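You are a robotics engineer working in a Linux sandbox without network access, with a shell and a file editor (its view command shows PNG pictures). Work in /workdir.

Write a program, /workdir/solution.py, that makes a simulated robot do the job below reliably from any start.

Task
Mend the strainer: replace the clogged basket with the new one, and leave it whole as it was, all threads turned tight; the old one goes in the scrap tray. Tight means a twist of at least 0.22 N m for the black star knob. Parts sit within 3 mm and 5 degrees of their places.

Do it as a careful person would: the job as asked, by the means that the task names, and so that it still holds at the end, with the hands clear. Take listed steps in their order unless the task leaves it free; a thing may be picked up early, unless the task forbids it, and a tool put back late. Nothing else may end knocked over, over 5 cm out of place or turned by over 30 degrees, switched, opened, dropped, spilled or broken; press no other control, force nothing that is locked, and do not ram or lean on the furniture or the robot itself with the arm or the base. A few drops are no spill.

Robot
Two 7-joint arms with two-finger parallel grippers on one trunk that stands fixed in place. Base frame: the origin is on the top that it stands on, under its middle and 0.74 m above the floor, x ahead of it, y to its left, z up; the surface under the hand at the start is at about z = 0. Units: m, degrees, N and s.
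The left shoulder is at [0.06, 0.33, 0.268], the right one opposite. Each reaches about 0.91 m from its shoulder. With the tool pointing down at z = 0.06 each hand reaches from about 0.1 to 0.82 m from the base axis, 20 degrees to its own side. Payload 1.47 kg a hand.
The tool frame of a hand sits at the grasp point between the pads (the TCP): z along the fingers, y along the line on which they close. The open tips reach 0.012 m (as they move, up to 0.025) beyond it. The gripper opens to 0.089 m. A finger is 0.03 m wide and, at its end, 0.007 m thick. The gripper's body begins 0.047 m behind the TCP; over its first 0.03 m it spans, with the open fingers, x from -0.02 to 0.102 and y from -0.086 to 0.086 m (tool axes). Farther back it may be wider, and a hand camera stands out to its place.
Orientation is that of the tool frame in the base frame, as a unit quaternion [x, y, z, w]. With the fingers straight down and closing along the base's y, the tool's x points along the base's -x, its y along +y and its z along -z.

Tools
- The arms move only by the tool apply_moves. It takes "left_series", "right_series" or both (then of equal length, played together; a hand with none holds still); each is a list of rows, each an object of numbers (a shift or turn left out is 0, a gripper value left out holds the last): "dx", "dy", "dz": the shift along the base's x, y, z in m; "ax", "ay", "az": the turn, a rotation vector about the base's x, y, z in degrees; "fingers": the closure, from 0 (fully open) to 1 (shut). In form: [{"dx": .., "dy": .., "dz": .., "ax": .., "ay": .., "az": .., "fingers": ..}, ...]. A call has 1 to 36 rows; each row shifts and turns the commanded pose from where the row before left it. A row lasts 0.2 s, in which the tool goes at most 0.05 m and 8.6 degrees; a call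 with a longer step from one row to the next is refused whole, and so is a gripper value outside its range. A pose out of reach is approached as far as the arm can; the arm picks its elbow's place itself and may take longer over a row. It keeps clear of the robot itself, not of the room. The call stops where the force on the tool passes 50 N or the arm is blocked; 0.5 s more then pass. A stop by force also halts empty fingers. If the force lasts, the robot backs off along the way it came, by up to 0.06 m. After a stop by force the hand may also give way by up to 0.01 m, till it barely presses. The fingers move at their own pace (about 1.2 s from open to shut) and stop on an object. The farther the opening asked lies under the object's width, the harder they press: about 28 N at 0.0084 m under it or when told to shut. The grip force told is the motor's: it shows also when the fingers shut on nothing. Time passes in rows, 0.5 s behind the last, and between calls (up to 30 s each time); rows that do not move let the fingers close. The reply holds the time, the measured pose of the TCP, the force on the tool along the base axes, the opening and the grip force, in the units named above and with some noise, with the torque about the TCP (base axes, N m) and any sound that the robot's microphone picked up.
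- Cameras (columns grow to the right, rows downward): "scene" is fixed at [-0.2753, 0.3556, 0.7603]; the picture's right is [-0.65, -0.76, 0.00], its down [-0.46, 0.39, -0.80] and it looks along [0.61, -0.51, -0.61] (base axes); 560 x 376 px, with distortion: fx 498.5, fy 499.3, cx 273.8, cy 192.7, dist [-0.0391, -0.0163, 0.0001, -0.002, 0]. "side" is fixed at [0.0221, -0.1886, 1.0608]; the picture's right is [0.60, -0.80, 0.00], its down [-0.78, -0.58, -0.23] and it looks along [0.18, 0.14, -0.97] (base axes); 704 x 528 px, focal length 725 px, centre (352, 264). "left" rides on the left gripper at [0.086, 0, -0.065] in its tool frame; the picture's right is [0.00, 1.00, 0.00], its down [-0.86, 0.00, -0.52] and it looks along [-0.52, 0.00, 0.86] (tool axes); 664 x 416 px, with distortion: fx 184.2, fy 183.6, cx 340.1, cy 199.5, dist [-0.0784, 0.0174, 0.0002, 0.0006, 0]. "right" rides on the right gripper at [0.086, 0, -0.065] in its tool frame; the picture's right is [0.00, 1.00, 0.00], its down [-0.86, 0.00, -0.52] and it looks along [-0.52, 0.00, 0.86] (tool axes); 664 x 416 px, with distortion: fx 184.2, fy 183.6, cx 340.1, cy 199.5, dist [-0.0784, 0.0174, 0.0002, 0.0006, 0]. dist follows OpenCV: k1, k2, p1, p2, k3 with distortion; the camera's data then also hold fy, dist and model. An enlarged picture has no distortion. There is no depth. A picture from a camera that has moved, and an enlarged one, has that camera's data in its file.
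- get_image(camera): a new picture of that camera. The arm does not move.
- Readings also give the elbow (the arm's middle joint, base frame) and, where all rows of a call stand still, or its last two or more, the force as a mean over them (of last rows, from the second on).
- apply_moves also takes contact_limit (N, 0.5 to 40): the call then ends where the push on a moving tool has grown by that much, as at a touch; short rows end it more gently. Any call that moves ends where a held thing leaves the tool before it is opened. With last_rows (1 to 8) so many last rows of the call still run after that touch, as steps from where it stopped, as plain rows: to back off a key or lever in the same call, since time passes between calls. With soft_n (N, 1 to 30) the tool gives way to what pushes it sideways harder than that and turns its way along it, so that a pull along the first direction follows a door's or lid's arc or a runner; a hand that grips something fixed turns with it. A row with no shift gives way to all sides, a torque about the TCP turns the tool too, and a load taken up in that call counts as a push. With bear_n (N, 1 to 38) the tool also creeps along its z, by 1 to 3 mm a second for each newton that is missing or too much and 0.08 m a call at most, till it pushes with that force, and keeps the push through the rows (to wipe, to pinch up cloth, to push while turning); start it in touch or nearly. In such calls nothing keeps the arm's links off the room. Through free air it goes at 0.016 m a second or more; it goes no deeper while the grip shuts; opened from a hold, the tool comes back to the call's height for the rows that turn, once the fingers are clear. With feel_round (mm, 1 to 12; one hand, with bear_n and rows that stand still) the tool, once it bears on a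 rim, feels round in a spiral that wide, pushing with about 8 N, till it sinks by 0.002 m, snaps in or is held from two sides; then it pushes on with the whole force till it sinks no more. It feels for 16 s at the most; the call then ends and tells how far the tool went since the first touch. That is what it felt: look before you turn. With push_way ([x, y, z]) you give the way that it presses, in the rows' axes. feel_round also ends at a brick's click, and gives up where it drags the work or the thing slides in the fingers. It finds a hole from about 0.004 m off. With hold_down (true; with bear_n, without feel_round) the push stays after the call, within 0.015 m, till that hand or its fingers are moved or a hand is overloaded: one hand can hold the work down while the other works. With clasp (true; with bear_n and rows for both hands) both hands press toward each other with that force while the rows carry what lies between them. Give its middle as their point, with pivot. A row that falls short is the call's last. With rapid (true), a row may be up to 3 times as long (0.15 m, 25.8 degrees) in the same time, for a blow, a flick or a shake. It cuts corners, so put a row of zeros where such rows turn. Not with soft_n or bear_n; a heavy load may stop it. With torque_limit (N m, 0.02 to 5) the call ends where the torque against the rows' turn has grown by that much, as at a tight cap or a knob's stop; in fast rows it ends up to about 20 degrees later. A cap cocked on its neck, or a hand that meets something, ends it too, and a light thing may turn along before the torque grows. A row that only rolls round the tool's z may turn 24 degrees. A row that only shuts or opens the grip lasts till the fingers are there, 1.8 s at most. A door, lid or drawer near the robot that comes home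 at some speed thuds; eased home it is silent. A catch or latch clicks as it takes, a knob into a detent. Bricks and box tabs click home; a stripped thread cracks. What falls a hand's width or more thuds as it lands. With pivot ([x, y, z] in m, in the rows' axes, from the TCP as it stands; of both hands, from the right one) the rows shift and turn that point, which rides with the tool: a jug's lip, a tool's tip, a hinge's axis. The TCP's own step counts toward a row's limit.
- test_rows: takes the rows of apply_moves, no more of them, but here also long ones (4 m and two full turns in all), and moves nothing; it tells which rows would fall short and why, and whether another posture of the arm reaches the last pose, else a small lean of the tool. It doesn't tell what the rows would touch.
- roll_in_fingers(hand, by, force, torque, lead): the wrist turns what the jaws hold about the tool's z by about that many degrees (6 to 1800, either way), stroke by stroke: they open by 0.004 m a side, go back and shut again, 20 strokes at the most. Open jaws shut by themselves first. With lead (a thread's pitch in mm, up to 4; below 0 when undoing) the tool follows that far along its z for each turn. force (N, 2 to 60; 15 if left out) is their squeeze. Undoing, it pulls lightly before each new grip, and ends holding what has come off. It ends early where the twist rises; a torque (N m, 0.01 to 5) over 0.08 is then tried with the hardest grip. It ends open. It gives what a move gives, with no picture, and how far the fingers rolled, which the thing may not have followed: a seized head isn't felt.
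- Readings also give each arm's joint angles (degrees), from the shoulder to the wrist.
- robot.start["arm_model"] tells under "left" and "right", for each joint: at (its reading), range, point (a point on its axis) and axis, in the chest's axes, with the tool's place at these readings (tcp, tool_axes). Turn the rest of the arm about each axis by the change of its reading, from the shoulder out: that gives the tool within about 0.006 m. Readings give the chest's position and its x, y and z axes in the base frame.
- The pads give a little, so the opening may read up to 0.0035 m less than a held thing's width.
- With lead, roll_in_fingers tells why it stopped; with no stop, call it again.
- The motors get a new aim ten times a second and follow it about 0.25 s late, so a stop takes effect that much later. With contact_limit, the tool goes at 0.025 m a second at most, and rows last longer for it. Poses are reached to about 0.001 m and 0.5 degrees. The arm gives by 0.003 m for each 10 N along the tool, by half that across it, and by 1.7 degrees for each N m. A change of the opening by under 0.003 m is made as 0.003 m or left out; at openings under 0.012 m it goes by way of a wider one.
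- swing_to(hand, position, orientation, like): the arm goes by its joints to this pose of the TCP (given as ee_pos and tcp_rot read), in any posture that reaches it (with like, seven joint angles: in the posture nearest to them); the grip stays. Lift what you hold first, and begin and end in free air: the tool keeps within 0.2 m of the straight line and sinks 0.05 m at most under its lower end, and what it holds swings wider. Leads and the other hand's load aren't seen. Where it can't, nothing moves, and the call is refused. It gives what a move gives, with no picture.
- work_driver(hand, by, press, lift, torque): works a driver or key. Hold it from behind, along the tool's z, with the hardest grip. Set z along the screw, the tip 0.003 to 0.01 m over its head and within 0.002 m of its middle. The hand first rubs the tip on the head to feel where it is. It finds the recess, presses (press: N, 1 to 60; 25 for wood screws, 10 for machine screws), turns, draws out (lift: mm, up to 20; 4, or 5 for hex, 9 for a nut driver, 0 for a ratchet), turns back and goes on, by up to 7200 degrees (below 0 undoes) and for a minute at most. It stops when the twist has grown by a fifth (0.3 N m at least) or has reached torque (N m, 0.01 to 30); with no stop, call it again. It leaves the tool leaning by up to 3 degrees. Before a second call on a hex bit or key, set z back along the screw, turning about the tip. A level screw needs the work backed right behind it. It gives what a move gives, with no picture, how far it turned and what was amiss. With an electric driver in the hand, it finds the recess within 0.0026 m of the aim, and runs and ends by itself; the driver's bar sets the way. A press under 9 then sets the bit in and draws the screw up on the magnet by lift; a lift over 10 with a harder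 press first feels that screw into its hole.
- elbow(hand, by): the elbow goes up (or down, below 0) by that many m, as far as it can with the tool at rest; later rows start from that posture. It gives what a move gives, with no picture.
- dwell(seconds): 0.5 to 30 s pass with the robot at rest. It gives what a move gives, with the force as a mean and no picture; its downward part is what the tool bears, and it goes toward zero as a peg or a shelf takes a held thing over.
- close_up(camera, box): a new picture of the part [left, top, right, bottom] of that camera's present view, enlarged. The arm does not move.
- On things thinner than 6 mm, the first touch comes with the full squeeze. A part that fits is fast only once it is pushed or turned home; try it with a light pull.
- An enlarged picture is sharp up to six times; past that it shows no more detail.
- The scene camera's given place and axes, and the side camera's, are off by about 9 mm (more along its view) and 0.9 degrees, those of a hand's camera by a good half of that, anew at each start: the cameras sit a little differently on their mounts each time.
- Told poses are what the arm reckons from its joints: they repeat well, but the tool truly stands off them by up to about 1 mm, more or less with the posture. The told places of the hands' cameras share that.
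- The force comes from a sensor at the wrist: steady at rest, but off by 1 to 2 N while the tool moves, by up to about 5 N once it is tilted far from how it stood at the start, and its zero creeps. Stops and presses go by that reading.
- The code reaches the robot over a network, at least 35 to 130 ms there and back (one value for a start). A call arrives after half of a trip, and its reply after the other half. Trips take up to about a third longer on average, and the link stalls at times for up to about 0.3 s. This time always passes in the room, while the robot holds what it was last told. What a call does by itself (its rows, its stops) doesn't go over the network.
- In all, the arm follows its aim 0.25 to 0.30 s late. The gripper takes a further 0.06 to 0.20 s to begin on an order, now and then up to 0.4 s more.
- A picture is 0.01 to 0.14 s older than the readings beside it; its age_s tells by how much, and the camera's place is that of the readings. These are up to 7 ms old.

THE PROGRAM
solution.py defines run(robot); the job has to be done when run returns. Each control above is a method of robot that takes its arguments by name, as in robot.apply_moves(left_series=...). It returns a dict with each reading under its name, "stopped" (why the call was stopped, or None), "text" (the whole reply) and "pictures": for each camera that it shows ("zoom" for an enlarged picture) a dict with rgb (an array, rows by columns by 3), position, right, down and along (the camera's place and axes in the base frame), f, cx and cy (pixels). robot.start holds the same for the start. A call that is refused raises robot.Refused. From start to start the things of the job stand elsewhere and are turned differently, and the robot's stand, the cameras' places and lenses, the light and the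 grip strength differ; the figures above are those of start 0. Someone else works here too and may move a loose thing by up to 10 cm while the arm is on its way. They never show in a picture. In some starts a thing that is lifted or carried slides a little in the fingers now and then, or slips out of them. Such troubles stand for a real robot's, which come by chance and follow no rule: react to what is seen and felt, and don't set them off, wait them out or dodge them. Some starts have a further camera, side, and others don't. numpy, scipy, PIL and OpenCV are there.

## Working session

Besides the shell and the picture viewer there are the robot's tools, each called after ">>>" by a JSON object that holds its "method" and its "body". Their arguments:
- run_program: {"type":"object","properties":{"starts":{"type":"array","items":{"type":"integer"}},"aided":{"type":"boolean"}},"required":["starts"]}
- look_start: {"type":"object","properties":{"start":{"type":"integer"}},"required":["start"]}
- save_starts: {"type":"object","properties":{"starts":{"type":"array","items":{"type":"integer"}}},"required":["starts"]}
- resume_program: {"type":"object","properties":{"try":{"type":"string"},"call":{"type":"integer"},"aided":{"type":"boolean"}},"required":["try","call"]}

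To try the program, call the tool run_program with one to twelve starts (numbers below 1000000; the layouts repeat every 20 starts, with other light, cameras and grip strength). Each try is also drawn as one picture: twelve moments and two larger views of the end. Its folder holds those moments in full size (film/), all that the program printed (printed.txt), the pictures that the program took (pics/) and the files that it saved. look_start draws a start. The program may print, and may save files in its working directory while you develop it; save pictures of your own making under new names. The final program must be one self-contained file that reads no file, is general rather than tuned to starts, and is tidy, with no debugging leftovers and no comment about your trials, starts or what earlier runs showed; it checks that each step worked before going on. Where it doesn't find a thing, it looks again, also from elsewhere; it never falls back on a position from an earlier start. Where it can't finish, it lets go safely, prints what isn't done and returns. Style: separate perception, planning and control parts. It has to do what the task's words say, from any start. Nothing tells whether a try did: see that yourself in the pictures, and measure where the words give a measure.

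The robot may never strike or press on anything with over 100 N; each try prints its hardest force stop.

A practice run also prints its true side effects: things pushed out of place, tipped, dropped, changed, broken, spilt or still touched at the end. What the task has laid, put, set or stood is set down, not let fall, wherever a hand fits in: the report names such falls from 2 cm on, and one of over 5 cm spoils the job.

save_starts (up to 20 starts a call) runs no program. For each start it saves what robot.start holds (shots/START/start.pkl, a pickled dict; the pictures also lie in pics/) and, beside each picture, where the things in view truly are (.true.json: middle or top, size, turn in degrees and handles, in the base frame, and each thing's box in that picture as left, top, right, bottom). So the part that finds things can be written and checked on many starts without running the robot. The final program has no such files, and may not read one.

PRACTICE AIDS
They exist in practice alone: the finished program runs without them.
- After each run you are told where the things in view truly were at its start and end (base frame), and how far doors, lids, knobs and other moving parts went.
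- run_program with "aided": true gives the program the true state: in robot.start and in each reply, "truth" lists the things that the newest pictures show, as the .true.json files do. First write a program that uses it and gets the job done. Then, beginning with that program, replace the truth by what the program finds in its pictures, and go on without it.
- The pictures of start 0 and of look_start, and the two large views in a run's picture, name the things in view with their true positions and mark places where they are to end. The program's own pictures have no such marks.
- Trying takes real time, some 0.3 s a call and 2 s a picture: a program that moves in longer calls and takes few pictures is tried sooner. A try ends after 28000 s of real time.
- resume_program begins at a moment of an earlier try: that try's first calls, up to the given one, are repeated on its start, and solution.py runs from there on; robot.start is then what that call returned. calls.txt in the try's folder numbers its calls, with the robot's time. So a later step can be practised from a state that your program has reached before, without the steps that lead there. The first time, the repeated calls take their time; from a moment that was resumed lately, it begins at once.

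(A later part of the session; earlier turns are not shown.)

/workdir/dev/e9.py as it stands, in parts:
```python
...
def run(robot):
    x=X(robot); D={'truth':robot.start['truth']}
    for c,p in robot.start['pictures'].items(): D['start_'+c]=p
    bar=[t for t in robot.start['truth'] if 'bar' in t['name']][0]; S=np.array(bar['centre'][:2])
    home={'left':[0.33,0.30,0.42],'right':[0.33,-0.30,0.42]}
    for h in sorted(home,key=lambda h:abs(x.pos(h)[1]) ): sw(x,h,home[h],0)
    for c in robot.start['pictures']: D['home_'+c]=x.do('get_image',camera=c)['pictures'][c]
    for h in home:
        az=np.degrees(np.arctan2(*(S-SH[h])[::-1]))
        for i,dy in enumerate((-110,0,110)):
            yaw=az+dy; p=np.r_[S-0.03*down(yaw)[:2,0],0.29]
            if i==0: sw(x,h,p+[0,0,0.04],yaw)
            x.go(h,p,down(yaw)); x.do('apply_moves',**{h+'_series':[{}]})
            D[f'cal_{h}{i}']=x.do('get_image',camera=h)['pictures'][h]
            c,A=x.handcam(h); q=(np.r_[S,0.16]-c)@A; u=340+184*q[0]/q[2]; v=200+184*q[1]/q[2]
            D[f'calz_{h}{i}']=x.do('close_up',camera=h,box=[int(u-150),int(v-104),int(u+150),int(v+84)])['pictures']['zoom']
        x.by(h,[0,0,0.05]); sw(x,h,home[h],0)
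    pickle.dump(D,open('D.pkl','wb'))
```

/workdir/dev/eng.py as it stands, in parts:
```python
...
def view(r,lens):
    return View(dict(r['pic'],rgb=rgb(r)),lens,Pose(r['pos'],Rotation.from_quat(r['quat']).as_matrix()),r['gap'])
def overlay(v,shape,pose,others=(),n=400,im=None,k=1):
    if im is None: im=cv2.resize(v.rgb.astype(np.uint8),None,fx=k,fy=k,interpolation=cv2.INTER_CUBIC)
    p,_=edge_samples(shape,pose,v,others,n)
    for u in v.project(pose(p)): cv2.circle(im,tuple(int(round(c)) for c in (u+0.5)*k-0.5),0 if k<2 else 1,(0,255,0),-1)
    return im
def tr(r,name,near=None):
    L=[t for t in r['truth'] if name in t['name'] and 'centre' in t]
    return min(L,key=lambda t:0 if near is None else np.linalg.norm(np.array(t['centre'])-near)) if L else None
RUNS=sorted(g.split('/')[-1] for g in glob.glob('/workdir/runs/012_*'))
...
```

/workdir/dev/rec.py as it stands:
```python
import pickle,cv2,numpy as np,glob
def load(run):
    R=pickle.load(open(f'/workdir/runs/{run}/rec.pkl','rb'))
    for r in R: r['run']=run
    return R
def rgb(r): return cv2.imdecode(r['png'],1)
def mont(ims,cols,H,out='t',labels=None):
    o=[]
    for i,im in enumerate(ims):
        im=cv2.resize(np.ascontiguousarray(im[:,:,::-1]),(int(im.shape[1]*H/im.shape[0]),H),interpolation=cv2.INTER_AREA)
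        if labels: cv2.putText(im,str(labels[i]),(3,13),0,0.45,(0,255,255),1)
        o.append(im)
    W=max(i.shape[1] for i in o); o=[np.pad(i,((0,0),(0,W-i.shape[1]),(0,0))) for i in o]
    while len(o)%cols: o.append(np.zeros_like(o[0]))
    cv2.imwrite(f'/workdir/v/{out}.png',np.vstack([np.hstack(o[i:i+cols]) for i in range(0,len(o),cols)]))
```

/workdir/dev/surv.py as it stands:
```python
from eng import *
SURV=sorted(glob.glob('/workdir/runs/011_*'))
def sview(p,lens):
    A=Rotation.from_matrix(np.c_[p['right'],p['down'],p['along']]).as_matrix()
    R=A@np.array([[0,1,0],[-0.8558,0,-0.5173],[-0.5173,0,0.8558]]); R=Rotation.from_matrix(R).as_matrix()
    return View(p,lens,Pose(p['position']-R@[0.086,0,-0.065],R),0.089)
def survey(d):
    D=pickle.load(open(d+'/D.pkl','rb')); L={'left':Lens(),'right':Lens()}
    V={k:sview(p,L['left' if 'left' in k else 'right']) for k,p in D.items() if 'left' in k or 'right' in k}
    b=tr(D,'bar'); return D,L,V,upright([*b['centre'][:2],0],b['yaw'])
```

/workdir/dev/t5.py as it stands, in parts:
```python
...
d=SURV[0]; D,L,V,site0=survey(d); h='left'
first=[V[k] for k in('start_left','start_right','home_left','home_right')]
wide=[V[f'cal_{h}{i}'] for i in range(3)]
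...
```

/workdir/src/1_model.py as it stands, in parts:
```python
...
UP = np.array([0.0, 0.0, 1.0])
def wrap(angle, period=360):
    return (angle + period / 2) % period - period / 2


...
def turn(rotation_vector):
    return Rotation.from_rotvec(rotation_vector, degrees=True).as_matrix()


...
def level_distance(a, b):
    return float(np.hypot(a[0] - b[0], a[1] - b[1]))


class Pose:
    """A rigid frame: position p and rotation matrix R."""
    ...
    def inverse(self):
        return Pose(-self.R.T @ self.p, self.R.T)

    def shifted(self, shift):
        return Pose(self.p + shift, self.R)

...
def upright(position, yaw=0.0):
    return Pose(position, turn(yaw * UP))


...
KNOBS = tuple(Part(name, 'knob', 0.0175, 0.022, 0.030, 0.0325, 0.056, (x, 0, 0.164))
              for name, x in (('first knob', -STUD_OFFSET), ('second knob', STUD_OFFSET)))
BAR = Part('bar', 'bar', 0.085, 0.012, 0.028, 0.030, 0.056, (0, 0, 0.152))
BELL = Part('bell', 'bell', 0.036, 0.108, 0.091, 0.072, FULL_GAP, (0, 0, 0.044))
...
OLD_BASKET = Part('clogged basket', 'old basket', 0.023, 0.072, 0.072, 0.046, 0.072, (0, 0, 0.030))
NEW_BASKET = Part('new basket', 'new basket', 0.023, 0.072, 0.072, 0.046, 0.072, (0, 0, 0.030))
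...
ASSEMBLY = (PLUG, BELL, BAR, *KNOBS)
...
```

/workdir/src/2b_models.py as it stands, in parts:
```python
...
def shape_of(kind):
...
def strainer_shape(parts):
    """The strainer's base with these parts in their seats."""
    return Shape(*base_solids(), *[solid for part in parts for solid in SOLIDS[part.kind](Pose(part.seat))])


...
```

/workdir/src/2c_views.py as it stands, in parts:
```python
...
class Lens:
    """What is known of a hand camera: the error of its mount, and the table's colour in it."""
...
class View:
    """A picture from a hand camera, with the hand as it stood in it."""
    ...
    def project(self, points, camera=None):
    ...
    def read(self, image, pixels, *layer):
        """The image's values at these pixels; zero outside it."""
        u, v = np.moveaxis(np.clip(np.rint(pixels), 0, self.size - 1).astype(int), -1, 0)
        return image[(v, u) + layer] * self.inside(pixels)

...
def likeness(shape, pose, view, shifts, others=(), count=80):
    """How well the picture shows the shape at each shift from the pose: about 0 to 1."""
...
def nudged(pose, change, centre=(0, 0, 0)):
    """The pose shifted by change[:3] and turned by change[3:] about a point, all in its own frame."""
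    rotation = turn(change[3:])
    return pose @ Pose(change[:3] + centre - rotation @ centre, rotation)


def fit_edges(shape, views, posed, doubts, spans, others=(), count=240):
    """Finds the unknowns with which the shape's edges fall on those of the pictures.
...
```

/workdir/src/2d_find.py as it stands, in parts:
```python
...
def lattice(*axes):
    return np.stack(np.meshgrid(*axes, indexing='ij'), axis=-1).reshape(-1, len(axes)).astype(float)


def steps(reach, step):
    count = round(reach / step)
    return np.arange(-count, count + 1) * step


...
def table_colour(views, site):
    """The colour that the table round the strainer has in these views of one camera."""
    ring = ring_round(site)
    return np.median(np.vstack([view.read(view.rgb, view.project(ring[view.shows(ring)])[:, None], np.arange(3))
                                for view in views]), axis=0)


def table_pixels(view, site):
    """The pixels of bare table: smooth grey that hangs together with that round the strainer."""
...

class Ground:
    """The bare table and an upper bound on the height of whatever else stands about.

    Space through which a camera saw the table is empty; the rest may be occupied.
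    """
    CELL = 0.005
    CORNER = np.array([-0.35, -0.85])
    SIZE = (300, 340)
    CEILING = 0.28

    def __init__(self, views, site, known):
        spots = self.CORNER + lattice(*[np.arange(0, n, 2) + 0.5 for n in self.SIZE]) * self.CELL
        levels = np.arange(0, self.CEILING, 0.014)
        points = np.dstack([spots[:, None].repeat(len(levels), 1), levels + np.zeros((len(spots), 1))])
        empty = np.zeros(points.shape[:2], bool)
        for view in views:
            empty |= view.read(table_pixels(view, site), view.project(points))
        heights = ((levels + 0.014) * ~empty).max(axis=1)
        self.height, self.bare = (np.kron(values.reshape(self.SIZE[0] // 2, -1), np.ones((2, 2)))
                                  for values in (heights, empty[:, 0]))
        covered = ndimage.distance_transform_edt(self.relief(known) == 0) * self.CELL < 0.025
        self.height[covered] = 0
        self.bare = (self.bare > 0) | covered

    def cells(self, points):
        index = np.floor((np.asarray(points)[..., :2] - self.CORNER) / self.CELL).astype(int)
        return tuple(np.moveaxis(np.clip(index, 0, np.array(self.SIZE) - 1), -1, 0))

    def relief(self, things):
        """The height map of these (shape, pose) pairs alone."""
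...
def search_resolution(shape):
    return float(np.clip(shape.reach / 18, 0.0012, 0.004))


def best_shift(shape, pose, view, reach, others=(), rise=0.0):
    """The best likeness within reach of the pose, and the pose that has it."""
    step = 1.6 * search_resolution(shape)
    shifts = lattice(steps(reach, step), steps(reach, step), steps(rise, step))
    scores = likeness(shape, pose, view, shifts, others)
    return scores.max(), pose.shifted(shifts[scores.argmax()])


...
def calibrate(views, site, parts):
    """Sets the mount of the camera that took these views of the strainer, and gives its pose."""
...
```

View /workdir/v/t.png

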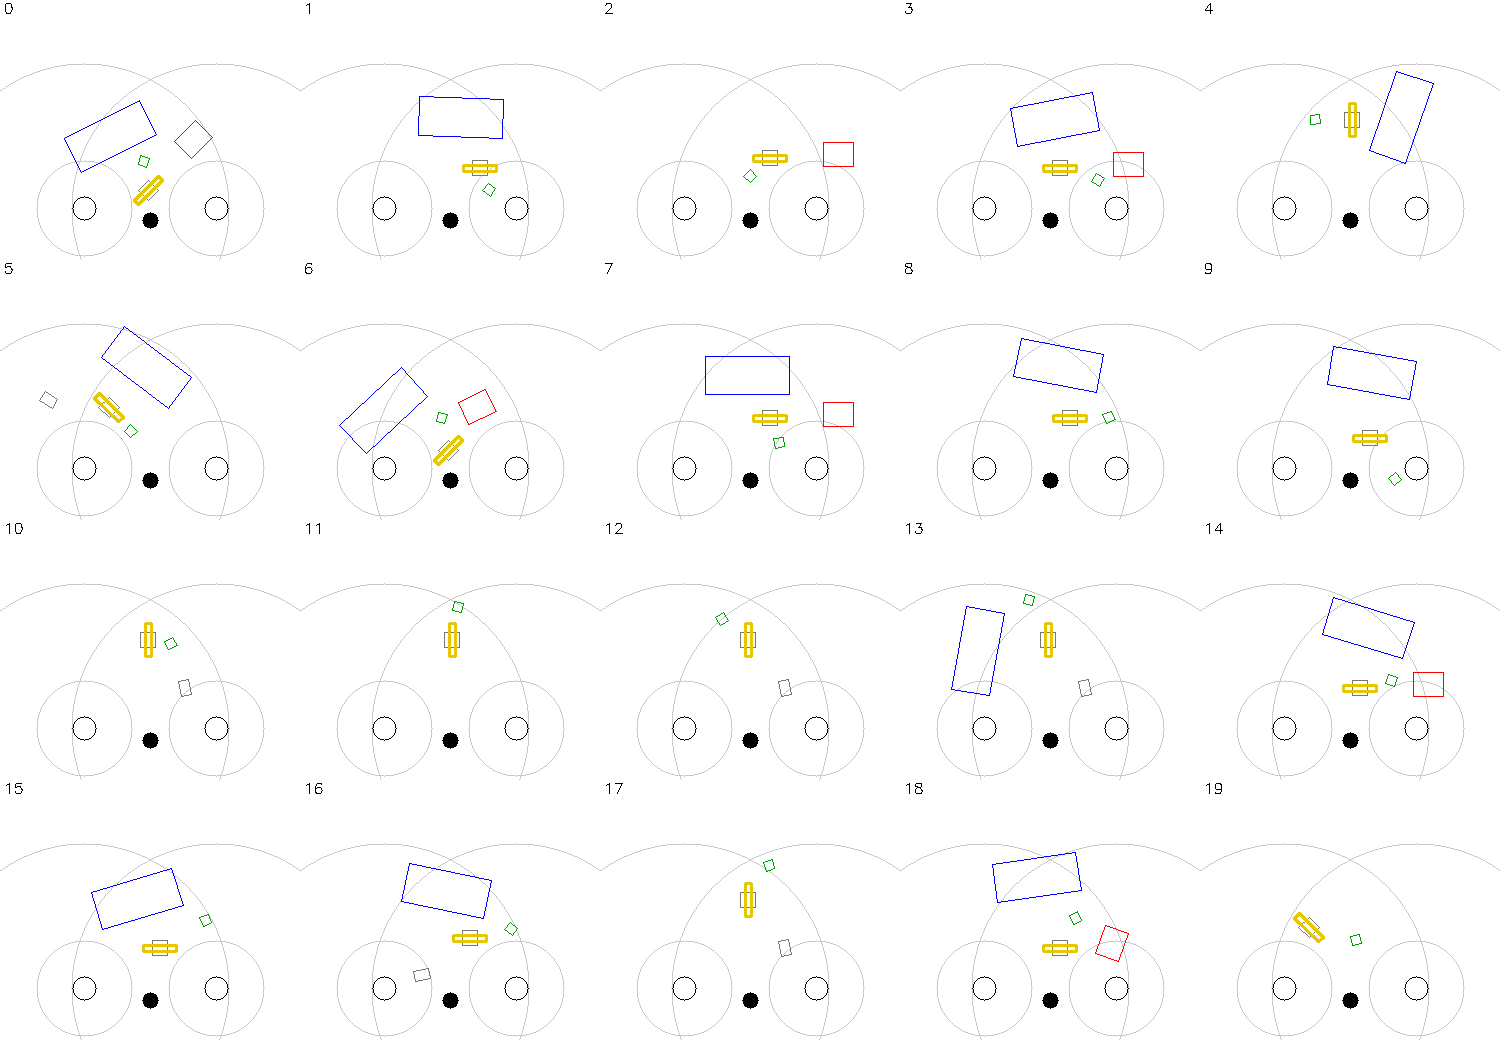

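```bash
cd /workdir/dev; export OMP_NUM_THREADS=1; cat e9.py | head -30; cat > t6.py <<'E'
from surv import *
ims=[]; WH=(BELL,BAR,*KNOBS); S=strainer_shape(WH)
for d in SURV:
    D,L,V,site=survey(d); h='left'
    first=[V[k] for k in('start_left','start_right','home_left','home_right')]; wide=[V[f'cal_{h}{i}'] for i in range(3)]
    for k in L: L[k].table_colour=table_colour([v for v in first+wide if v.lens is L[k]],site)
    views=[View(*v.source) for v in first+wide]
    spots = Ground.CORNER + lattice(*[np.arange(0, n, 2) + 0.5 for n in Ground.SIZE]) * Ground.CELL
    levels = np.arange(0, .28, 0.014)
    points = np.dstack([spots[:, None].repeat(len(levels), 1), levels + np.zeros((len(spots), 1))])
    empty = np.zeros(points.shape[:2], bool)
    for v in views: empty |= v.read(table_pixels(v, site), v.project(points))
    H=(np.cumprod(~empty,axis=1).sum(1)*.014).reshape(150,-1); H=np.kron(H,np.ones((2,2)))
    im=cv2.applyColorMap((H/.28*255).astype(np.uint8),cv2.COLORMAP_JET)[:,:,::-1].copy(); im[H==0]=200
    for t in D['truth']:
        if 'centre' in t:
            P=upright(t['centre'],t['yaw'])(np.array([(1,1,0),(1,-1,0),(-1,-1,0),(-1,1,0)])*t['size']/2)
            cv2.polylines(im,[((P[:,:2]-Ground.CORNER)/.005)[:,::-1].astype(np.int32)],True,(0,0,0),1)
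    ims.append(im[::-1,::-1][30:,30:-30])
mont(ims,5,340,labels=[d[-7:] for d in SURV])
E
timeout 300 python3 -u t6.py
```

```text
import pickle
SH={'left':np.array([0.06,0.33]),'right':np.array([0.06,-0.33])}
def sw(x,h,p,yaw):
    az=np.degrees(np.arctan2(*(np.array(p[:2])-SH[h])[::-1])); sg=-1 if h=='left' else 1
    like=[sg*az,-20,0,120,0,80,-sg*((yaw-az+180)%360-180)]
    try:
        r=x.do('swing_to',hand=h,position=list(map(float,p)),orientation=Rot.from_matrix(down(yaw)).as_quat().tolist(),like=like); x.rep(h,'swing'); print(np.round(like),r[h+'_joint angles'],r[h+'_elbow'])
    except x.r.Refused as e: print('refused',e)
def run(robot):
    x=X(robot); D={'truth':robot.start['truth']}
    for c,p in robot.start['pictures'].items(): D['start_'+c]=p
    bar=[t for t in robot.start['truth'] if 'bar' in t['name']][0]; S=np.array(bar['centre'][:2])
    home={'left':[0.33,0.30,0.42],'right':[0.33,-0.30,0.42]}
    for h in sorted(home,key=lambda h:abs(x.pos(h)[1]) ): sw(x,h,home[h],0)
    for c in robot.start['pictures']: D['home_'+c]=x.do('get_image',camera=c)['pictures'][c]
    for h in home:
        az=np.degrees(np.arctan2(*(S-SH[h])[::-1]))
        for i,dy in enumerate((-110,0,110)):
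            yaw=az+dy; p=np.r_[S-0.03*down(yaw)[:2,0],0.29]
            if i==0: sw(x,h,p+[0,0,0.04],yaw)
            x.go(h,p,down(yaw)); x.do('apply_moves',**{h+'_series':[{}]})
            D[f'cal_{h}{i}']=x.do('get_image',camera=h)['pictures'][h]
            c,A=x.handcam(h); q=(np.r_[S,0.16]-c)@A; u=340+184*q[0]/q[2]; v=200+184*q[1]/q[2]
            D[f'calz_{h}{i}']=x.do('close_up',camera=h,box=[int(u-150),int(v-104),int(u+150),int(v+84)])['pictures']['zoom']
        x.by(h,[0,0,0.05]); sw(x,h,home[h],0)
    pickle.dump(D,open('D.pkl','wb'))
```

View /workdir/v/t.png

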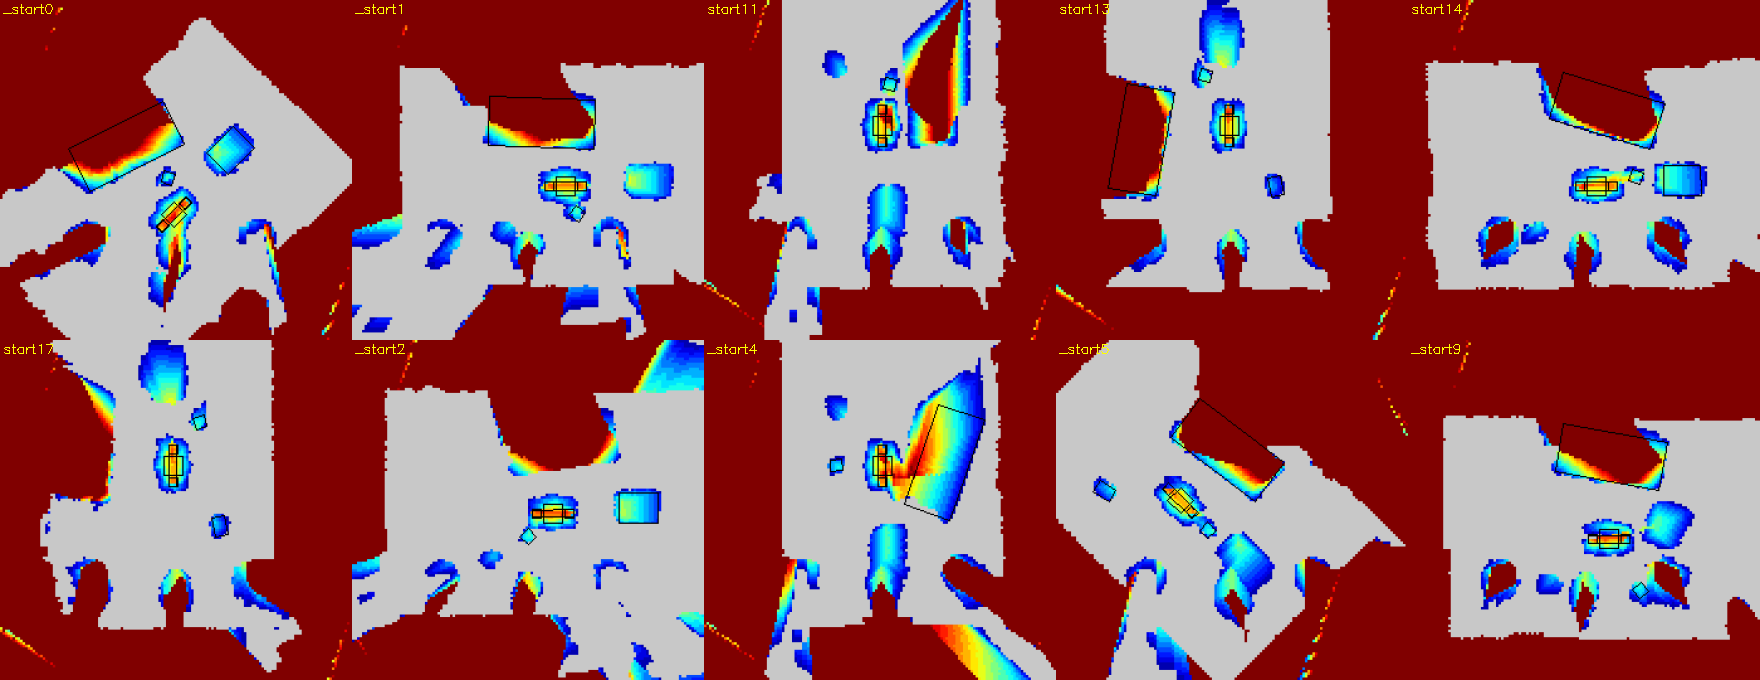

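```bash
cd /workdir; python3 - <<'E'
s=open('src/2d_find.py').read()
old=s[s.index('class Ground:'):s.index('    def cells(self, points):')]
new='''class Ground:
    """An upper bound on the height of whatever stands on the table, apart from the known things.

    Space through which a camera saw the table is empty, and so is all above it.
    """
    CELL = 0.005
    CORNER = np.array([-0.35, -0.85])
    SIZE = (300, 340)
    LEVELS = np.arange(20) * 0.014

    def __init__(self, views, site, known):
        spots = self.CORNER + lattice(*[np.arange(0, n, 2) + 1 for n in self.SIZE]) * self.CELL
        points = np.dstack([spots[:, None].repeat(len(self.LEVELS), 1), self.LEVELS + np.zeros((len(spots), 1))])
        empty = np.any([view.read(table_pixels(view, site), view.project(points)) for view in views], axis=0)
        heights = np.cumprod(~empty, axis=1).sum(axis=1) * self.LEVELS[1]
        self.height = np.kron(heights.reshape(self.SIZE[0] // 2, -1), np.ones((2, 2)))
        self.height[ndimage.distance_transform_edt(self.relief(known) == 0) * self.CELL < 0.025] = 0

'''
s=s.replace(old,new)
open('src/2d_find.py','w').write(s)
E
cat > src/2e_measure.py <<'E'


# ----------------------------------------------------------------------------------------------
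# Perception: measuring a thing from near by
# ----------------------------------------------------------------------------------------------

FIT_SPANS = (0.003, 0.002, 0.0015, 0.001, 0.001)
ROUND_KINDS = ('bell', 'plug', 'old basket', 'new basket')


def fitted(shape, pose, view, frame, doubts, others):
    """The likeness and the pose after a fit in which the thing may shift and turn in a frame."""
    def moved(change):
        return nudged(frame, change) @ frame.inverse() @ pose

    change = fit_edges(shape, [view], lambda values, _: (moved(values), view.camera), np.array(doubts), FIT_SPANS, others)
    return likeness(shape, moved(change), view.coarse(frame.p, 0.0005), np.zeros((1, 3)), others, 160)[0], moved(change)


def measure_resting(kind, pose, view, others, reach=0.012):
    """The likeness and the true pose of a thing that lies about as posed."""
    shape = shape_of(kind)
    frame = Pose(pose(shape.middle))
    level = pose.tilt < 5 or pose.tilt > 175
    yaws = [0] if level and kind in ROUND_KINDS else steps(30, 6)
    coarse = view.coarse(frame.p, search_resolution(shape) * 0.7)
    starts = [best_shift(shape, frame @ upright([0, 0, 0], yaw) @ frame.inverse() @ pose, coarse, reach, others)
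              for yaw in yaws]
    pose = max(starts, key=lambda start: start[0])[1]
    doubts = [0.004, 0.004, 3e-4, 0.01, 0.01, 6] if level else [0.004, 0.004, 0.002, 6, 6, 6]
    return fitted(shape, pose, view, Pose(pose(shape.middle)), doubts, others)


def measure_held(kind, held, view, others):
    """The likeness and the true pose (tool frame) of a thing that may have slid in the fingers."""
    shape, tool = shape_of(kind), view.tool
    frame = tool @ Pose([0, 0, 0.012])
    coarse = view.coarse(tool.p, 0.0007)
    shifts = lattice(steps(0.004, 0.001), [0], np.arange(-0.012, 0.02, 0.001)) @ upright([0, 0, 0], tool.yaw).R.T * (1 - 2 * UP)
    trials = []
    for pitch, spin in product(steps(16, 4), steps(30, 10)[1:] if kind == 'knob' else [0]):
        pose = frame @ Pose(R=turn([0, pitch, 0])) @ frame.inverse() @ tool @ held @ upright([0, 0, 0], spin)
        scores = likeness(shape, pose, coarse, shifts, others, 120) * (1 - abs(pitch) / 200)
        trials.append((scores.max(), pose.shifted(shifts[scores.argmax()])))
    pose = max(trials, key=lambda trial: trial[0])[1]
    score, pose = fitted(shape, pose, view, frame, [0.002, 5e-4, 0.003, 0.3, 3, 3 if kind == 'knob' else 0.5], others)
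    return score, tool.inverse() @ pose
E
cd dev; cat > t7.py <<'E'
from eng import *
import pickle
M=pickle.load(open('mounts.pkl','rb')); print(list(M.items())[0])
R=load(RUNS[0]); print([(r['n'],r['label'],r['part']) for r in R][:30])
E
python3 t7.py; grep -n "mounts" dims.py
```

```text
('012_start101', (array([-0.0003, -0.0001, -0.0075]), array([[ 1.    ,  0.0008,  0.0018],
       [-0.0008,  1.    , -0.0012],
       [-0.0018,  0.0012,  1.    ]])))
[(5, 'cal_w', None), (6, 'cal_z', None), (9, 'cal_w', None), (10, 'cal_z', None), (13, 'cal_w', None), (14, 'cal_z', None), (17, 'hover_w', 'first knob'), (18, 'hover_z', 'first knob'), (21, 'pre_z', 'first knob'), (23, 'shut_z', 'first knob'), (44, 'lifted_z', 'first knob'), (47, 'carried_z', 'first knob'), (51, 'placed_z', 'first knob'), (54, 'hover_w', 'second knob'), (55, 'hover_z', 'second knob'), (58, 'pre_z', 'second knob'), (60, 'shut_z', 'second knob'), (81, 'lifted_z', 'second knob'), (84, 'carried_z', 'second knob'), (90, 'placed_z', 'second knob'), (93, 'hover_w', 'bar'), (94, 'hover_z', 'bar'), (97, 'pre_z', 'bar'), (99, 'shut_z', 'bar'), (101, 'lifted_z', 'bar'), (104, 'carried_z', 'bar'), (110, 'placed_z', 'bar'), (113, 'hover_w', 'bell'), (114, 'hover_z', 'bell'), (117, 'pre_z', 'bell')]
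78:    pickle.dump({q['run']:(q['lens'].mount.p,q['lens'].mount.R) for q in runs},open('mounts.pkl','wb'))
```

```bash
cd /workdir/dev; export OMP_NUM_THREADS=1; cat > t7.py <<'E'
from eng import *
import pickle
WH=(BELL,BAR,*KNOBS); PARTS={p.name:p for p in (*ASSEMBLY,OLD_BASKET,NEW_BASKET)}
NAMES={'knob':'knob','bar':'bar','bell':'bell','plug':'plug','old basket':'clogged','new basket':'new basket'}
rng=np.random.default_rng(0); out=[]
for run in RUNS[int(sys.argv[1])::2]:
    R=load(run); L=Lens(); b=tr(R[0],'bar'); site0=upright([*b['centre'][:2],0],b['yaw'])
    site=calibrate([view(r,L) for r in R if r['label']=='cal_z'],site0,WH); off=site.p-site0.p
    L.table_colour=table_colour([view(r,L) for r in R if r['label']=='cal_w'],site)
    O=[(strainer_shape(()),site)]
    for r in R:
        if r['label'] not in('hover_z','pre_z','lifted_z','carried_z'): continue
        p=PARTS[r['part']]; v=view(r,L); t=tr(r,NAMES[p.kind],v.tool.p)
        if t is None: continue
        c=np.array(t['centre'])+off; t0=time.time()
        if r['label'] in('hover_z','pre_z'):
            if level_distance(c,v.tool.p)>0.02 or t['tilt']>5: continue
            s,P=measure_resting(p.kind,upright(c-UP*p.height/2+np.r_[rng.uniform(-.007,.007,2),0],t['yaw']+rng.uniform(-20,20)),v,O)
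            neg=measure_resting(p.kind,upright(c-UP*p.height/2+v.tool.R[:,1]*(p.radius*(1 if p is BAR else 2.5) if p is not BAR else .05),t['yaw']),v,O)[0]
        else:
            if np.linalg.norm(c-v.tool.p)>0.06 or r['gap']<.01: continue
            s,H=measure_held(p.kind,Pose([0,0,p.grip_height],np.diag([1.,-1,-1])),v,O); P=v.tool@H; neg=0
        e=v.tool.R.T@(P(UP*p.height/2)-c)*1000
        out.append((run[-3:],r['n'],r['label'],p.kind,s,neg,*e,P.tilt,t['tilt'],wrap(P.yaw-t['yaw'],60 if p.kind=='knob' else 180) if p.kind in('knob','bar') else 0,time.time()-t0))
pickle.dump(out,open(f'/tmp/t7_{sys.argv[1]}.pkl','wb'))
E
cat > t7r.py <<'E'
import pickle,numpy as np
np.set_printoptions(precision=2,suppress=True,linewidth=200)
O=sum((pickle.load(open(f'/tmp/t7_{i}.pkl','rb')) for i in(0,1)),[])
for lab in(('hover_z',),('pre_z',),('lifted_z','carried_z')):
  for k in('knob','bar','bell','plug','old basket','new basket'):
    A=np.array([o[4:] for o in O if o[2] in lab and o[3]==k])
    if len(A): print(lab[0][:5],k.ljust(10),len(A),'score',np.percentile(A[:,0],[0,10,50]),'neg',A[:,1].max().round(2),'mean',A[:,2:5].mean(0),'max',abs(A[:,2:5]).max(0),'tilt',abs(A[:,5]-A[:,6]).max().round(1),'yaw',abs(A[:,7]).max().round(1),'t',A[:,8].mean().round(1))
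E
(timeout 560 python3 -u t7.py 0 & timeout 560 python3 -u t7.py 1; wait); python3 t7r.py
```

```text
hover knob       40 score [0.58 0.61 0.65] neg 0.15 mean [ 0.01  0.05 -0.03] max [1.   1.16 0.06] tilt 0.0 yaw 1.0 t 0.2
hover bar        20 score [0.56 0.64 0.84] neg 0.07 mean [1.19 0.15 0.01] max [7.32 1.46 0.15] tilt 0.0 yaw 1.5 t 0.3
hover bell       25 score [0.29 0.45 0.69] neg 0.22 mean [ 0.65 -0.13 -0.  ] max [3.85 1.84 0.1 ] tilt 0.0 yaw 0.0 t 0.2
hover plug       23 score [0.66 0.73 0.78] neg 0.16 mean [ 0.36 -0.18  0.04] max [0.86 1.2  0.1 ] tilt 0.0 yaw 0.0 t 0.1
hover old basket 12 score [0.66 0.7  0.75] neg 0.0 mean [ 0.01 -0.05 -0.01] max [0.5  0.46 0.06] tilt 0.0 yaw 0.0 t 0.1
hover new basket 12 score [0.62 0.63 0.71] neg 0.16 mean [ 0.41 -0.3  -0.02] max [1.97 1.02 0.09] tilt 0.0 yaw 0.0 t 0.1
pre_z knob       40 score [0.51 0.57 0.63] neg 0.05 mean [ 0.02  0.11 -0.03] max [0.93 1.4  0.08] tilt 0.0 yaw 0.9 t 0.2
pre_z bar        20 score [0.43 0.5  0.68] neg 0.11 mean [ 4.14 -0.26  0.05] max [18.08  3.1   0.19] tilt 0.0 yaw 2.6 t 0.3
pre_z bell       24 score [0.21 0.43 0.65] neg 0.31 mean [-0.06 -0.19 -0.  ] max [10.3   2.19  0.2 ] tilt 0.0 yaw 0.0 t 0.2
pre_z plug       23 score [0.48 0.5  0.6 ] neg 0.07 mean [ 0.28 -0.12  0.08] max [0.95 1.25 0.13] tilt 0.0 yaw 0.0 t 0.1
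pre_z old basket 12 score [0.51 0.71 0.73] neg 0.01 mean [-0.16 -0.14  0.02] max [1.42 1.47 0.22] tilt 0.0 yaw 0.0 t 0.1
pre_z new basket 11 score [0.5  0.62 0.71] neg 0.18 mean [-0.11 -0.35  0.  ] max [1.02 1.26 0.18] tilt 0.0 yaw 0.0 t 0.1
lifte knob       78 score [0.33 0.54 0.59] neg 0.0 mean [-0.49  0.08  0.56] max [3.27 1.22 2.9 ] tilt 2.1 yaw 3.0 t 0.5
lifte bar        42 score [0.71 0.74 0.79] neg 0.0 mean [-0.02  0.12  0.4 ] max [2.21 1.32 3.09] tilt 3.5 yaw 0.8 t 0.2
lifte bell       42 score [0.49 0.55 0.6 ] neg 0.0 mean [-0.07 -0.02  0.17] max [1.   0.83 0.75] tilt 0.6 yaw 0.0 t 0.2
lifte plug       44 score [0.26 0.35 0.44] neg 0.0 mean [-1.11  0.06  2.17] max [ 8.17  1.05 16.41] tilt 11.3 yaw 0.0 t 0.1
lifte old basket 24 score [0.13 0.48 0.73] neg 0.0 mean [ 0.28 -0.1   1.42] max [19.46  1.24 11.85] tilt 74.0 yaw 0.0 t 0.1
lifte new basket 21 score [0.44 0.53 0.64] neg 0.0 mean [-1.34 -0.07  1.06] max [4.   1.16 2.86] tilt 4.3 yaw 0.0 t 0.1
```

```bash
cd /workdir/dev; export OMP_NUM_THREADS=1; cat > t8.py <<'E'
from eng import *
import pickle
WH=(BELL,BAR,*KNOBS); PARTS={p.name:p for p in (*ASSEMBLY,OLD_BASKET,NEW_BASKET)}
NAMES={'knob':'knob','bar':'bar','bell':'bell','plug':'plug','old basket':'clogged','new basket':'new basket'}
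O_=sum((pickle.load(open(f'/tmp/t7_{i}.pkl','rb')) for i in(0,1)),[])
bad=[o for o in O_ if np.linalg.norm(o[6:9])>float(sys.argv[1]) and not (o[3]=='bar' and o[2]=='pre_z')]
print(len(bad)); 
for o in bad[:40]: print(o[:4],np.round(o[4:-1],1))
ims=[];lab=[]; seen={}
for o in bad:
    if seen.setdefault((o[3],o[2][0] in'hp'),0)>=3: continue
    seen[o[3],o[2][0] in'hp']+=1
    run=[x for x in RUNS if x.endswith(o[0])][0]
    R=load(run); L=Lens(); b=tr(R[0],'bar'); site0=upright([*b['centre'][:2],0],b['yaw'])
    site=calibrate([view(r,L) for r in R if r['label']=='cal_z'],site0,WH); off=site.p-site0.p
    L.table_colour=table_colour([view(r,L) for r in R if r['label']=='cal_w'],site); O=[(strainer_shape(()),site)]
    r=[r for r in R if r['n']==o[1]][0]; p=PARTS[r['part']]; v=view(r,L); t=tr(r,NAMES[p.kind],v.tool.p); c=np.array(t['centre'])+off
    if o[2][0] in'hp': s,P=measure_resting(p.kind,upright(c-UP*p.height/2,t['yaw']),v,O)
    else: P=v.tool@measure_held(p.kind,Pose([0,0,p.grip_height],np.diag([1.,-1,-1])),v,O)[1]
    ims.append(overlay(v,shape_of(p.kind),P,O,k=2)); lab.append(str(o[:4]))
mont(ims[:16],4,290,labels=lab)
E
timeout 500 python3 -u t8.py 2.2
```

```text
63
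('100', 84, 'carried_z', 'knob') [ 0.3  0.  -2.2 -0.4  1.6  1.   0.   0.5]
('100', 142, 'carried_z', 'plug') [ 0.5  0.  -2.6 -0.3  2.8  2.   1.   0. ]
('100', 157, 'lifted_z', 'old basket') [ 0.7  0.  -2.8  0.4  3.   0.4  0.   0. ]
('100', 188, 'lifted_z', 'new basket') [ 0.4  0.  -4.  -0.2  2.1  1.5  0.   0. ]
('100', 191, 'carried_z', 'new basket') [ 0.7  0.  -2.6  0.6  1.6  0.7  0.   0. ]
('100', 210, 'carried_z', 'plug') [ 0.4  0.  -3.  -0.2  3.3  2.3  0.   0. ]
('100', 240, 'hover_z', 'bar') [ 0.7  0.1 -3.8  1.5  0.   0.   0.  -0.9]
('102', 139, 'carried_z', 'plug') [ 0.5  0.  -1.9  0.4  2.2  4.4  0.   0. ]
('102', 172, 'lifted_z', 'new basket') [ 0.5  0.  -2.9 -0.9  2.2  1.   0.   0. ]
('102', 190, 'lifted_z', 'plug') [ 0.3  0.  -8.2 -0.1 16.4 11.3  0.   0. ]
('102', 220, 'hover_z', 'bar') [ 0.6  0.  -6.5  0.  -0.   0.   0.   0.3]
('102', 291, 'carried_z', 'knob') [ 0.6  0.  -1.9  0.6  1.8  1.6  0.  -0.5]
('105', 94, 'hover_z', 'bar') [ 0.7  0.1  6.   0.1  0.   0.   0.  -0. ]
('105', 138, 'lifted_z', 'plug') [ 0.4  0.  -1.2  1.   2.   3.7  0.   0. ]
('105', 193, 'lifted_z', 'plug') [ 0.4  0.  -1.3  1.   2.9  3.4  0.   0. ]
('105', 196, 'carried_z', 'plug') [ 0.4  0.  -1.1  0.3  2.7  3.6  1.   0. ]
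('105', 204, 'hover_z', 'bell') [0.4 0.1 2.8 0.8 0.  0.  0.  0. ]
('108', 100, 'lifted_z', 'bar') [ 0.7  0.  -0.2 -0.9 -3.1  2.4  0.   0.2]
('108', 114, 'pre_z', 'bell') [ 0.4  0.2  3.1  1.6 -0.1  0.   0.   0. ]
('108', 137, 'lifted_z', 'plug') [ 0.4  0.   3.  -0.2 -3.9  5.3  0.   0. ]
('108', 140, 'carried_z', 'plug') [ 0.4  0.  -1.7 -0.5  2.2  0.1  0.   0. ]
('108', 195, 'carried_z', 'plug') [ 0.5  0.  -0.6 -0.1  2.4  2.1  0.   0. ]
('108', 229, 'lifted_z', 'bar') [ 0.7  0.   0.1 -1.  -2.9  3.5  0.  -0.7]
('108', 251, 'carried_z', 'knob') [ 0.6  0.  -2.7  0.8  2.3  1.9  1.  -0.1]
('108', 305, 'carried_z', 'knob') [ 0.6  0.  -2.1  0.2  1.7  2.1  0.   0. ]
('111', 44, 'lifted_z', 'knob') [ 0.6  0.  -1.9 -0.1  1.6  1.8  0.  -0.9]
('111', 113, 'pre_z', 'bell') [ 0.4  0.1  2.5 -0.9 -0.1  0.   0.   0. ]
('111', 135, 'lifted_z', 'plug') [ 0.4  0.  -1.3  0.4  2.5  3.3  0.   0. ]
('111', 138, 'carried_z', 'plug') [ 0.5  0.  -1.5  0.4  1.6  2.8  0.   0. ]
('116', 135, 'lifted_z', 'plug') [ 0.4  0.  -1.3  0.1  2.5  5.3  0.   0. ]
('116', 189, 'lifted_z', 'plug') [ 0.4  0.   2.9 -0.2 -3.   8.4  0.   0. ]
('101', 92, 'hover_z', 'bar') [ 0.7  0.   6.4 -0.1  0.1  0.   0.  -0.4]
('101', 140, 'carried_z', 'plug') [ 0.6  0.  -1.6 -0.5  1.9  4.1  0.   0. ]
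('101', 194, 'lifted_z', 'plug') [ 0.4  0.   3.8 -0.1 -2.8  8.   0.   0. ]
('101', 197, 'carried_z', 'plug') [ 0.3  0.  -5.  -1.   4.2  6.1  0.   0. ]
('101', 241, 'hover_z', 'bell') [ 0.5  0.1  3.7 -1.7  0.   0.   0.   0. ]
('101', 244, 'pre_z', 'bell') [ 0.5  0.1  3.8 -2.1 -0.   0.   0.   0. ]
('101', 258, 'hover_z', 'bell') [ 0.5  0.2  3.9 -1.8  0.   0.   0.   0. ]
('103', 108, 'hover_z', 'bell') [ 0.4  0.1  3.5 -1.  -0.   0.   0.   0. ]
('103', 133, 'lifted_z', 'plug') [ 0.5  0.  -1.3  0.   2.3  2.8  0.   0. ]
```

View /workdir/v/t.png

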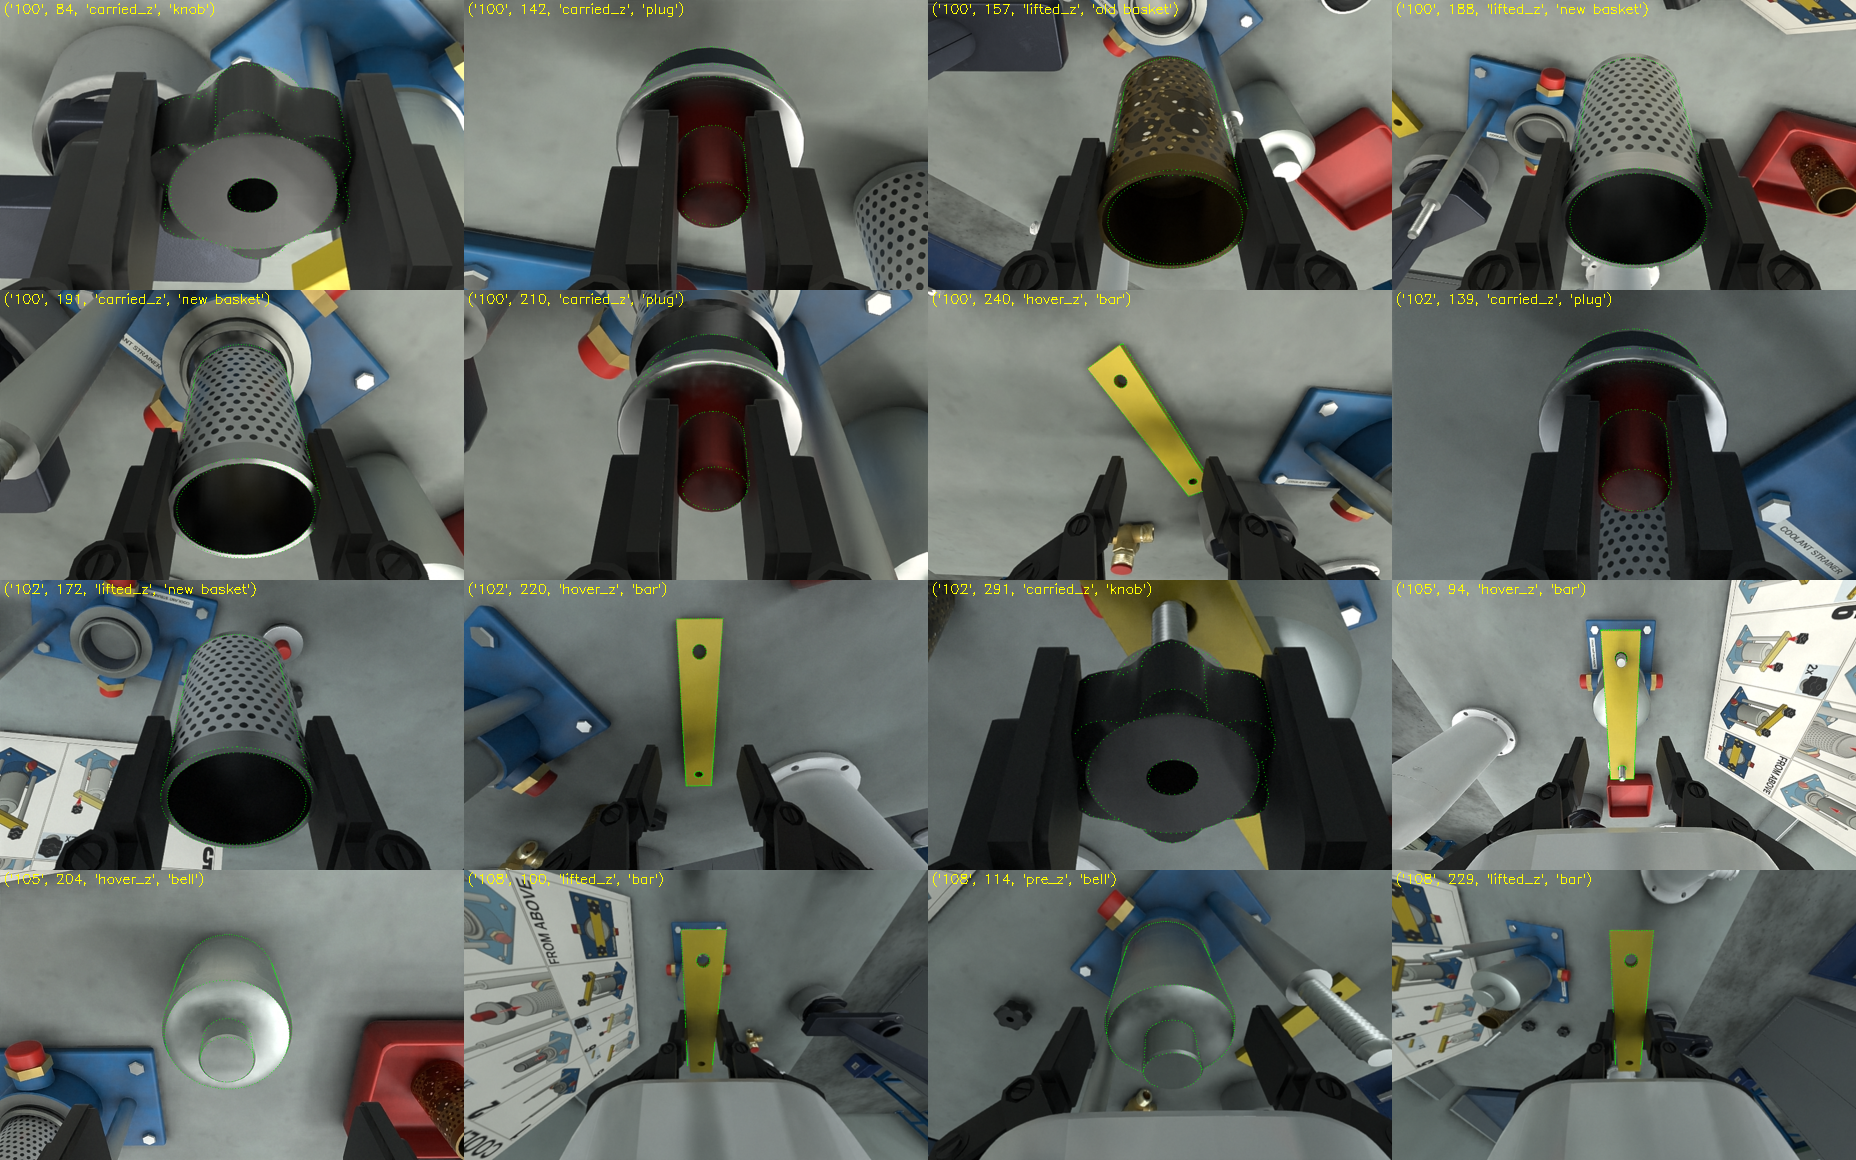

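```bash
cd /workdir; python3 - <<'E'
s=open('src/2e_measure.py').read()
s=s.replace("""    pose = max(starts, key=lambda start: start[0])[1]
    doubts""","""    pose = max(starts, key=lambda start: start[0])[1]
    shifts = lattice(steps(0.012, 0.0008), steps(0.012, 0.0008), [0])
    pose = pose.shifted(shifts[likeness(shape, pose, view.coarse(frame.p, 0.0008), shifts, others, 400).argmax()])
    doubts""")
s=s.replace("""    shifts = lattice(steps(0.004, 0.001), [0], np.arange(-0.012, 0.02, 0.001)) @ upright([0, 0, 0], tool.yaw).R.T * (1 - 2 * UP)
""","""    shifts = lattice([0], [0], np.arange(-0.02, 0.01, 0.0007))
""")
s=s.replace("[0.002, 5e-4, 0.003, 0.3, 3,","[0.001, 5e-4, 0.003, 0.3, 3,")
open('src/2e_measure.py','w').write(s)
E
cd dev; export OMP_NUM_THREADS=1;(timeout 560 python3 -u t7.py 0 & timeout 560 python3 -u t7.py 1; wait); python3 t7r.py
```

```text
hover knob       40 score [0.59 0.6  0.65] neg 0.15 mean [ 0.01  0.05 -0.03] max [1.01 1.15 0.05] tilt 0.0 yaw 1.1 t 0.3
hover bar        20 score [0.69 0.83 0.86] neg 0.11 mean [0.79 0.09 0.03] max [9.1  1.15 0.15] tilt 0.0 yaw 0.9 t 0.6
hover bell       25 score [0.51 0.56 0.69] neg 0.23 mean [ 0.01 -0.01 -0.  ] max [0.74 0.7  0.1 ] tilt 0.0 yaw 0.0 t 0.4
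hover plug       23 score [0.68 0.73 0.77] neg 0.22 mean [ 0.36 -0.18  0.04] max [0.83 1.2  0.09] tilt 0.0 yaw 0.0 t 0.3
hover old basket 12 score [0.67 0.7  0.74] neg 0.01 mean [ 0.01 -0.05 -0.01] max [0.5  0.43 0.06] tilt 0.0 yaw 0.0 t 0.3
hover new basket 12 score [0.62 0.65 0.72] neg 0.2 mean [ 0.1  -0.29 -0.04] max [0.79 1.02 0.09] tilt 0.0 yaw 0.0 t 0.3
pre_z knob       40 score [0.5  0.57 0.63] neg 0.08 mean [ 0.02  0.11 -0.03] max [0.93 1.41 0.08] tilt 0.0 yaw 0.9 t 0.3
pre_z bar        20 score [0.52 0.68 0.87] neg 0.15 mean [ 1.73 -0.    0.09] max [12.39  1.13  0.23] tilt 0.0 yaw 1.7 t 0.5
pre_z bell       24 score [0.55 0.6  0.66] neg 0.31 mean [-0.03 -0.04 -0.  ] max [0.64 0.5  0.19] tilt 0.0 yaw 0.0 t 0.4
pre_z plug       23 score [0.48 0.5  0.62] neg 0.1 mean [ 0.27 -0.12  0.08] max [0.95 1.25 0.13] tilt 0.0 yaw 0.0 t 0.2
pre_z old basket 12 score [0.68 0.7  0.74] neg 0.01 mean [-0.03 -0.01  0.01] max [0.38 0.46 0.2 ] tilt 0.0 yaw 0.0 t 0.2
pre_z new basket 11 score [0.62 0.65 0.7 ] neg 0.12 mean [ 0.01 -0.31  0.01] max [0.86 1.26 0.23] tilt 0.0 yaw 0.0 t 0.3
lifte knob       78 score [0.33 0.53 0.59] neg 0.0 mean [0.01 0.08 0.11] max [1.52 1.24 1.39] tilt 1.1 yaw 8.4 t 0.3
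lifte bar        42 score [0.71 0.73 0.79] neg 0.0 mean [0.05 0.11 0.33] max [0.91 1.32 3.48] tilt 2.8 yaw 0.8 t 0.2
lifte bell       42 score [0.5  0.55 0.6 ] neg 0.0 mean [-0.04 -0.02  0.13] max [0.95 0.84 0.93] tilt 0.6 yaw 0.0 t 0.1
lifte plug       44 score [0.29 0.36 0.45] neg 0.0 mean [-0.14  0.03  0.52] max [4.89 0.94 5.64] tilt 13.7 yaw 0.0 t 0.1
lifte old basket 24 score [0.12 0.47 0.74] neg 0.0 mean [ 1.01 -0.13  0.66] max [21.95  1.15  5.17] tilt 75.1 yaw 0.0 t 0.1
lifte new basket 21 score [0.5  0.57 0.64] neg 0.0 mean [ 0.21 -0.08  0.32] max [3.64 1.26 1.98] tilt 4.6 yaw 0.0 t 0.1
```

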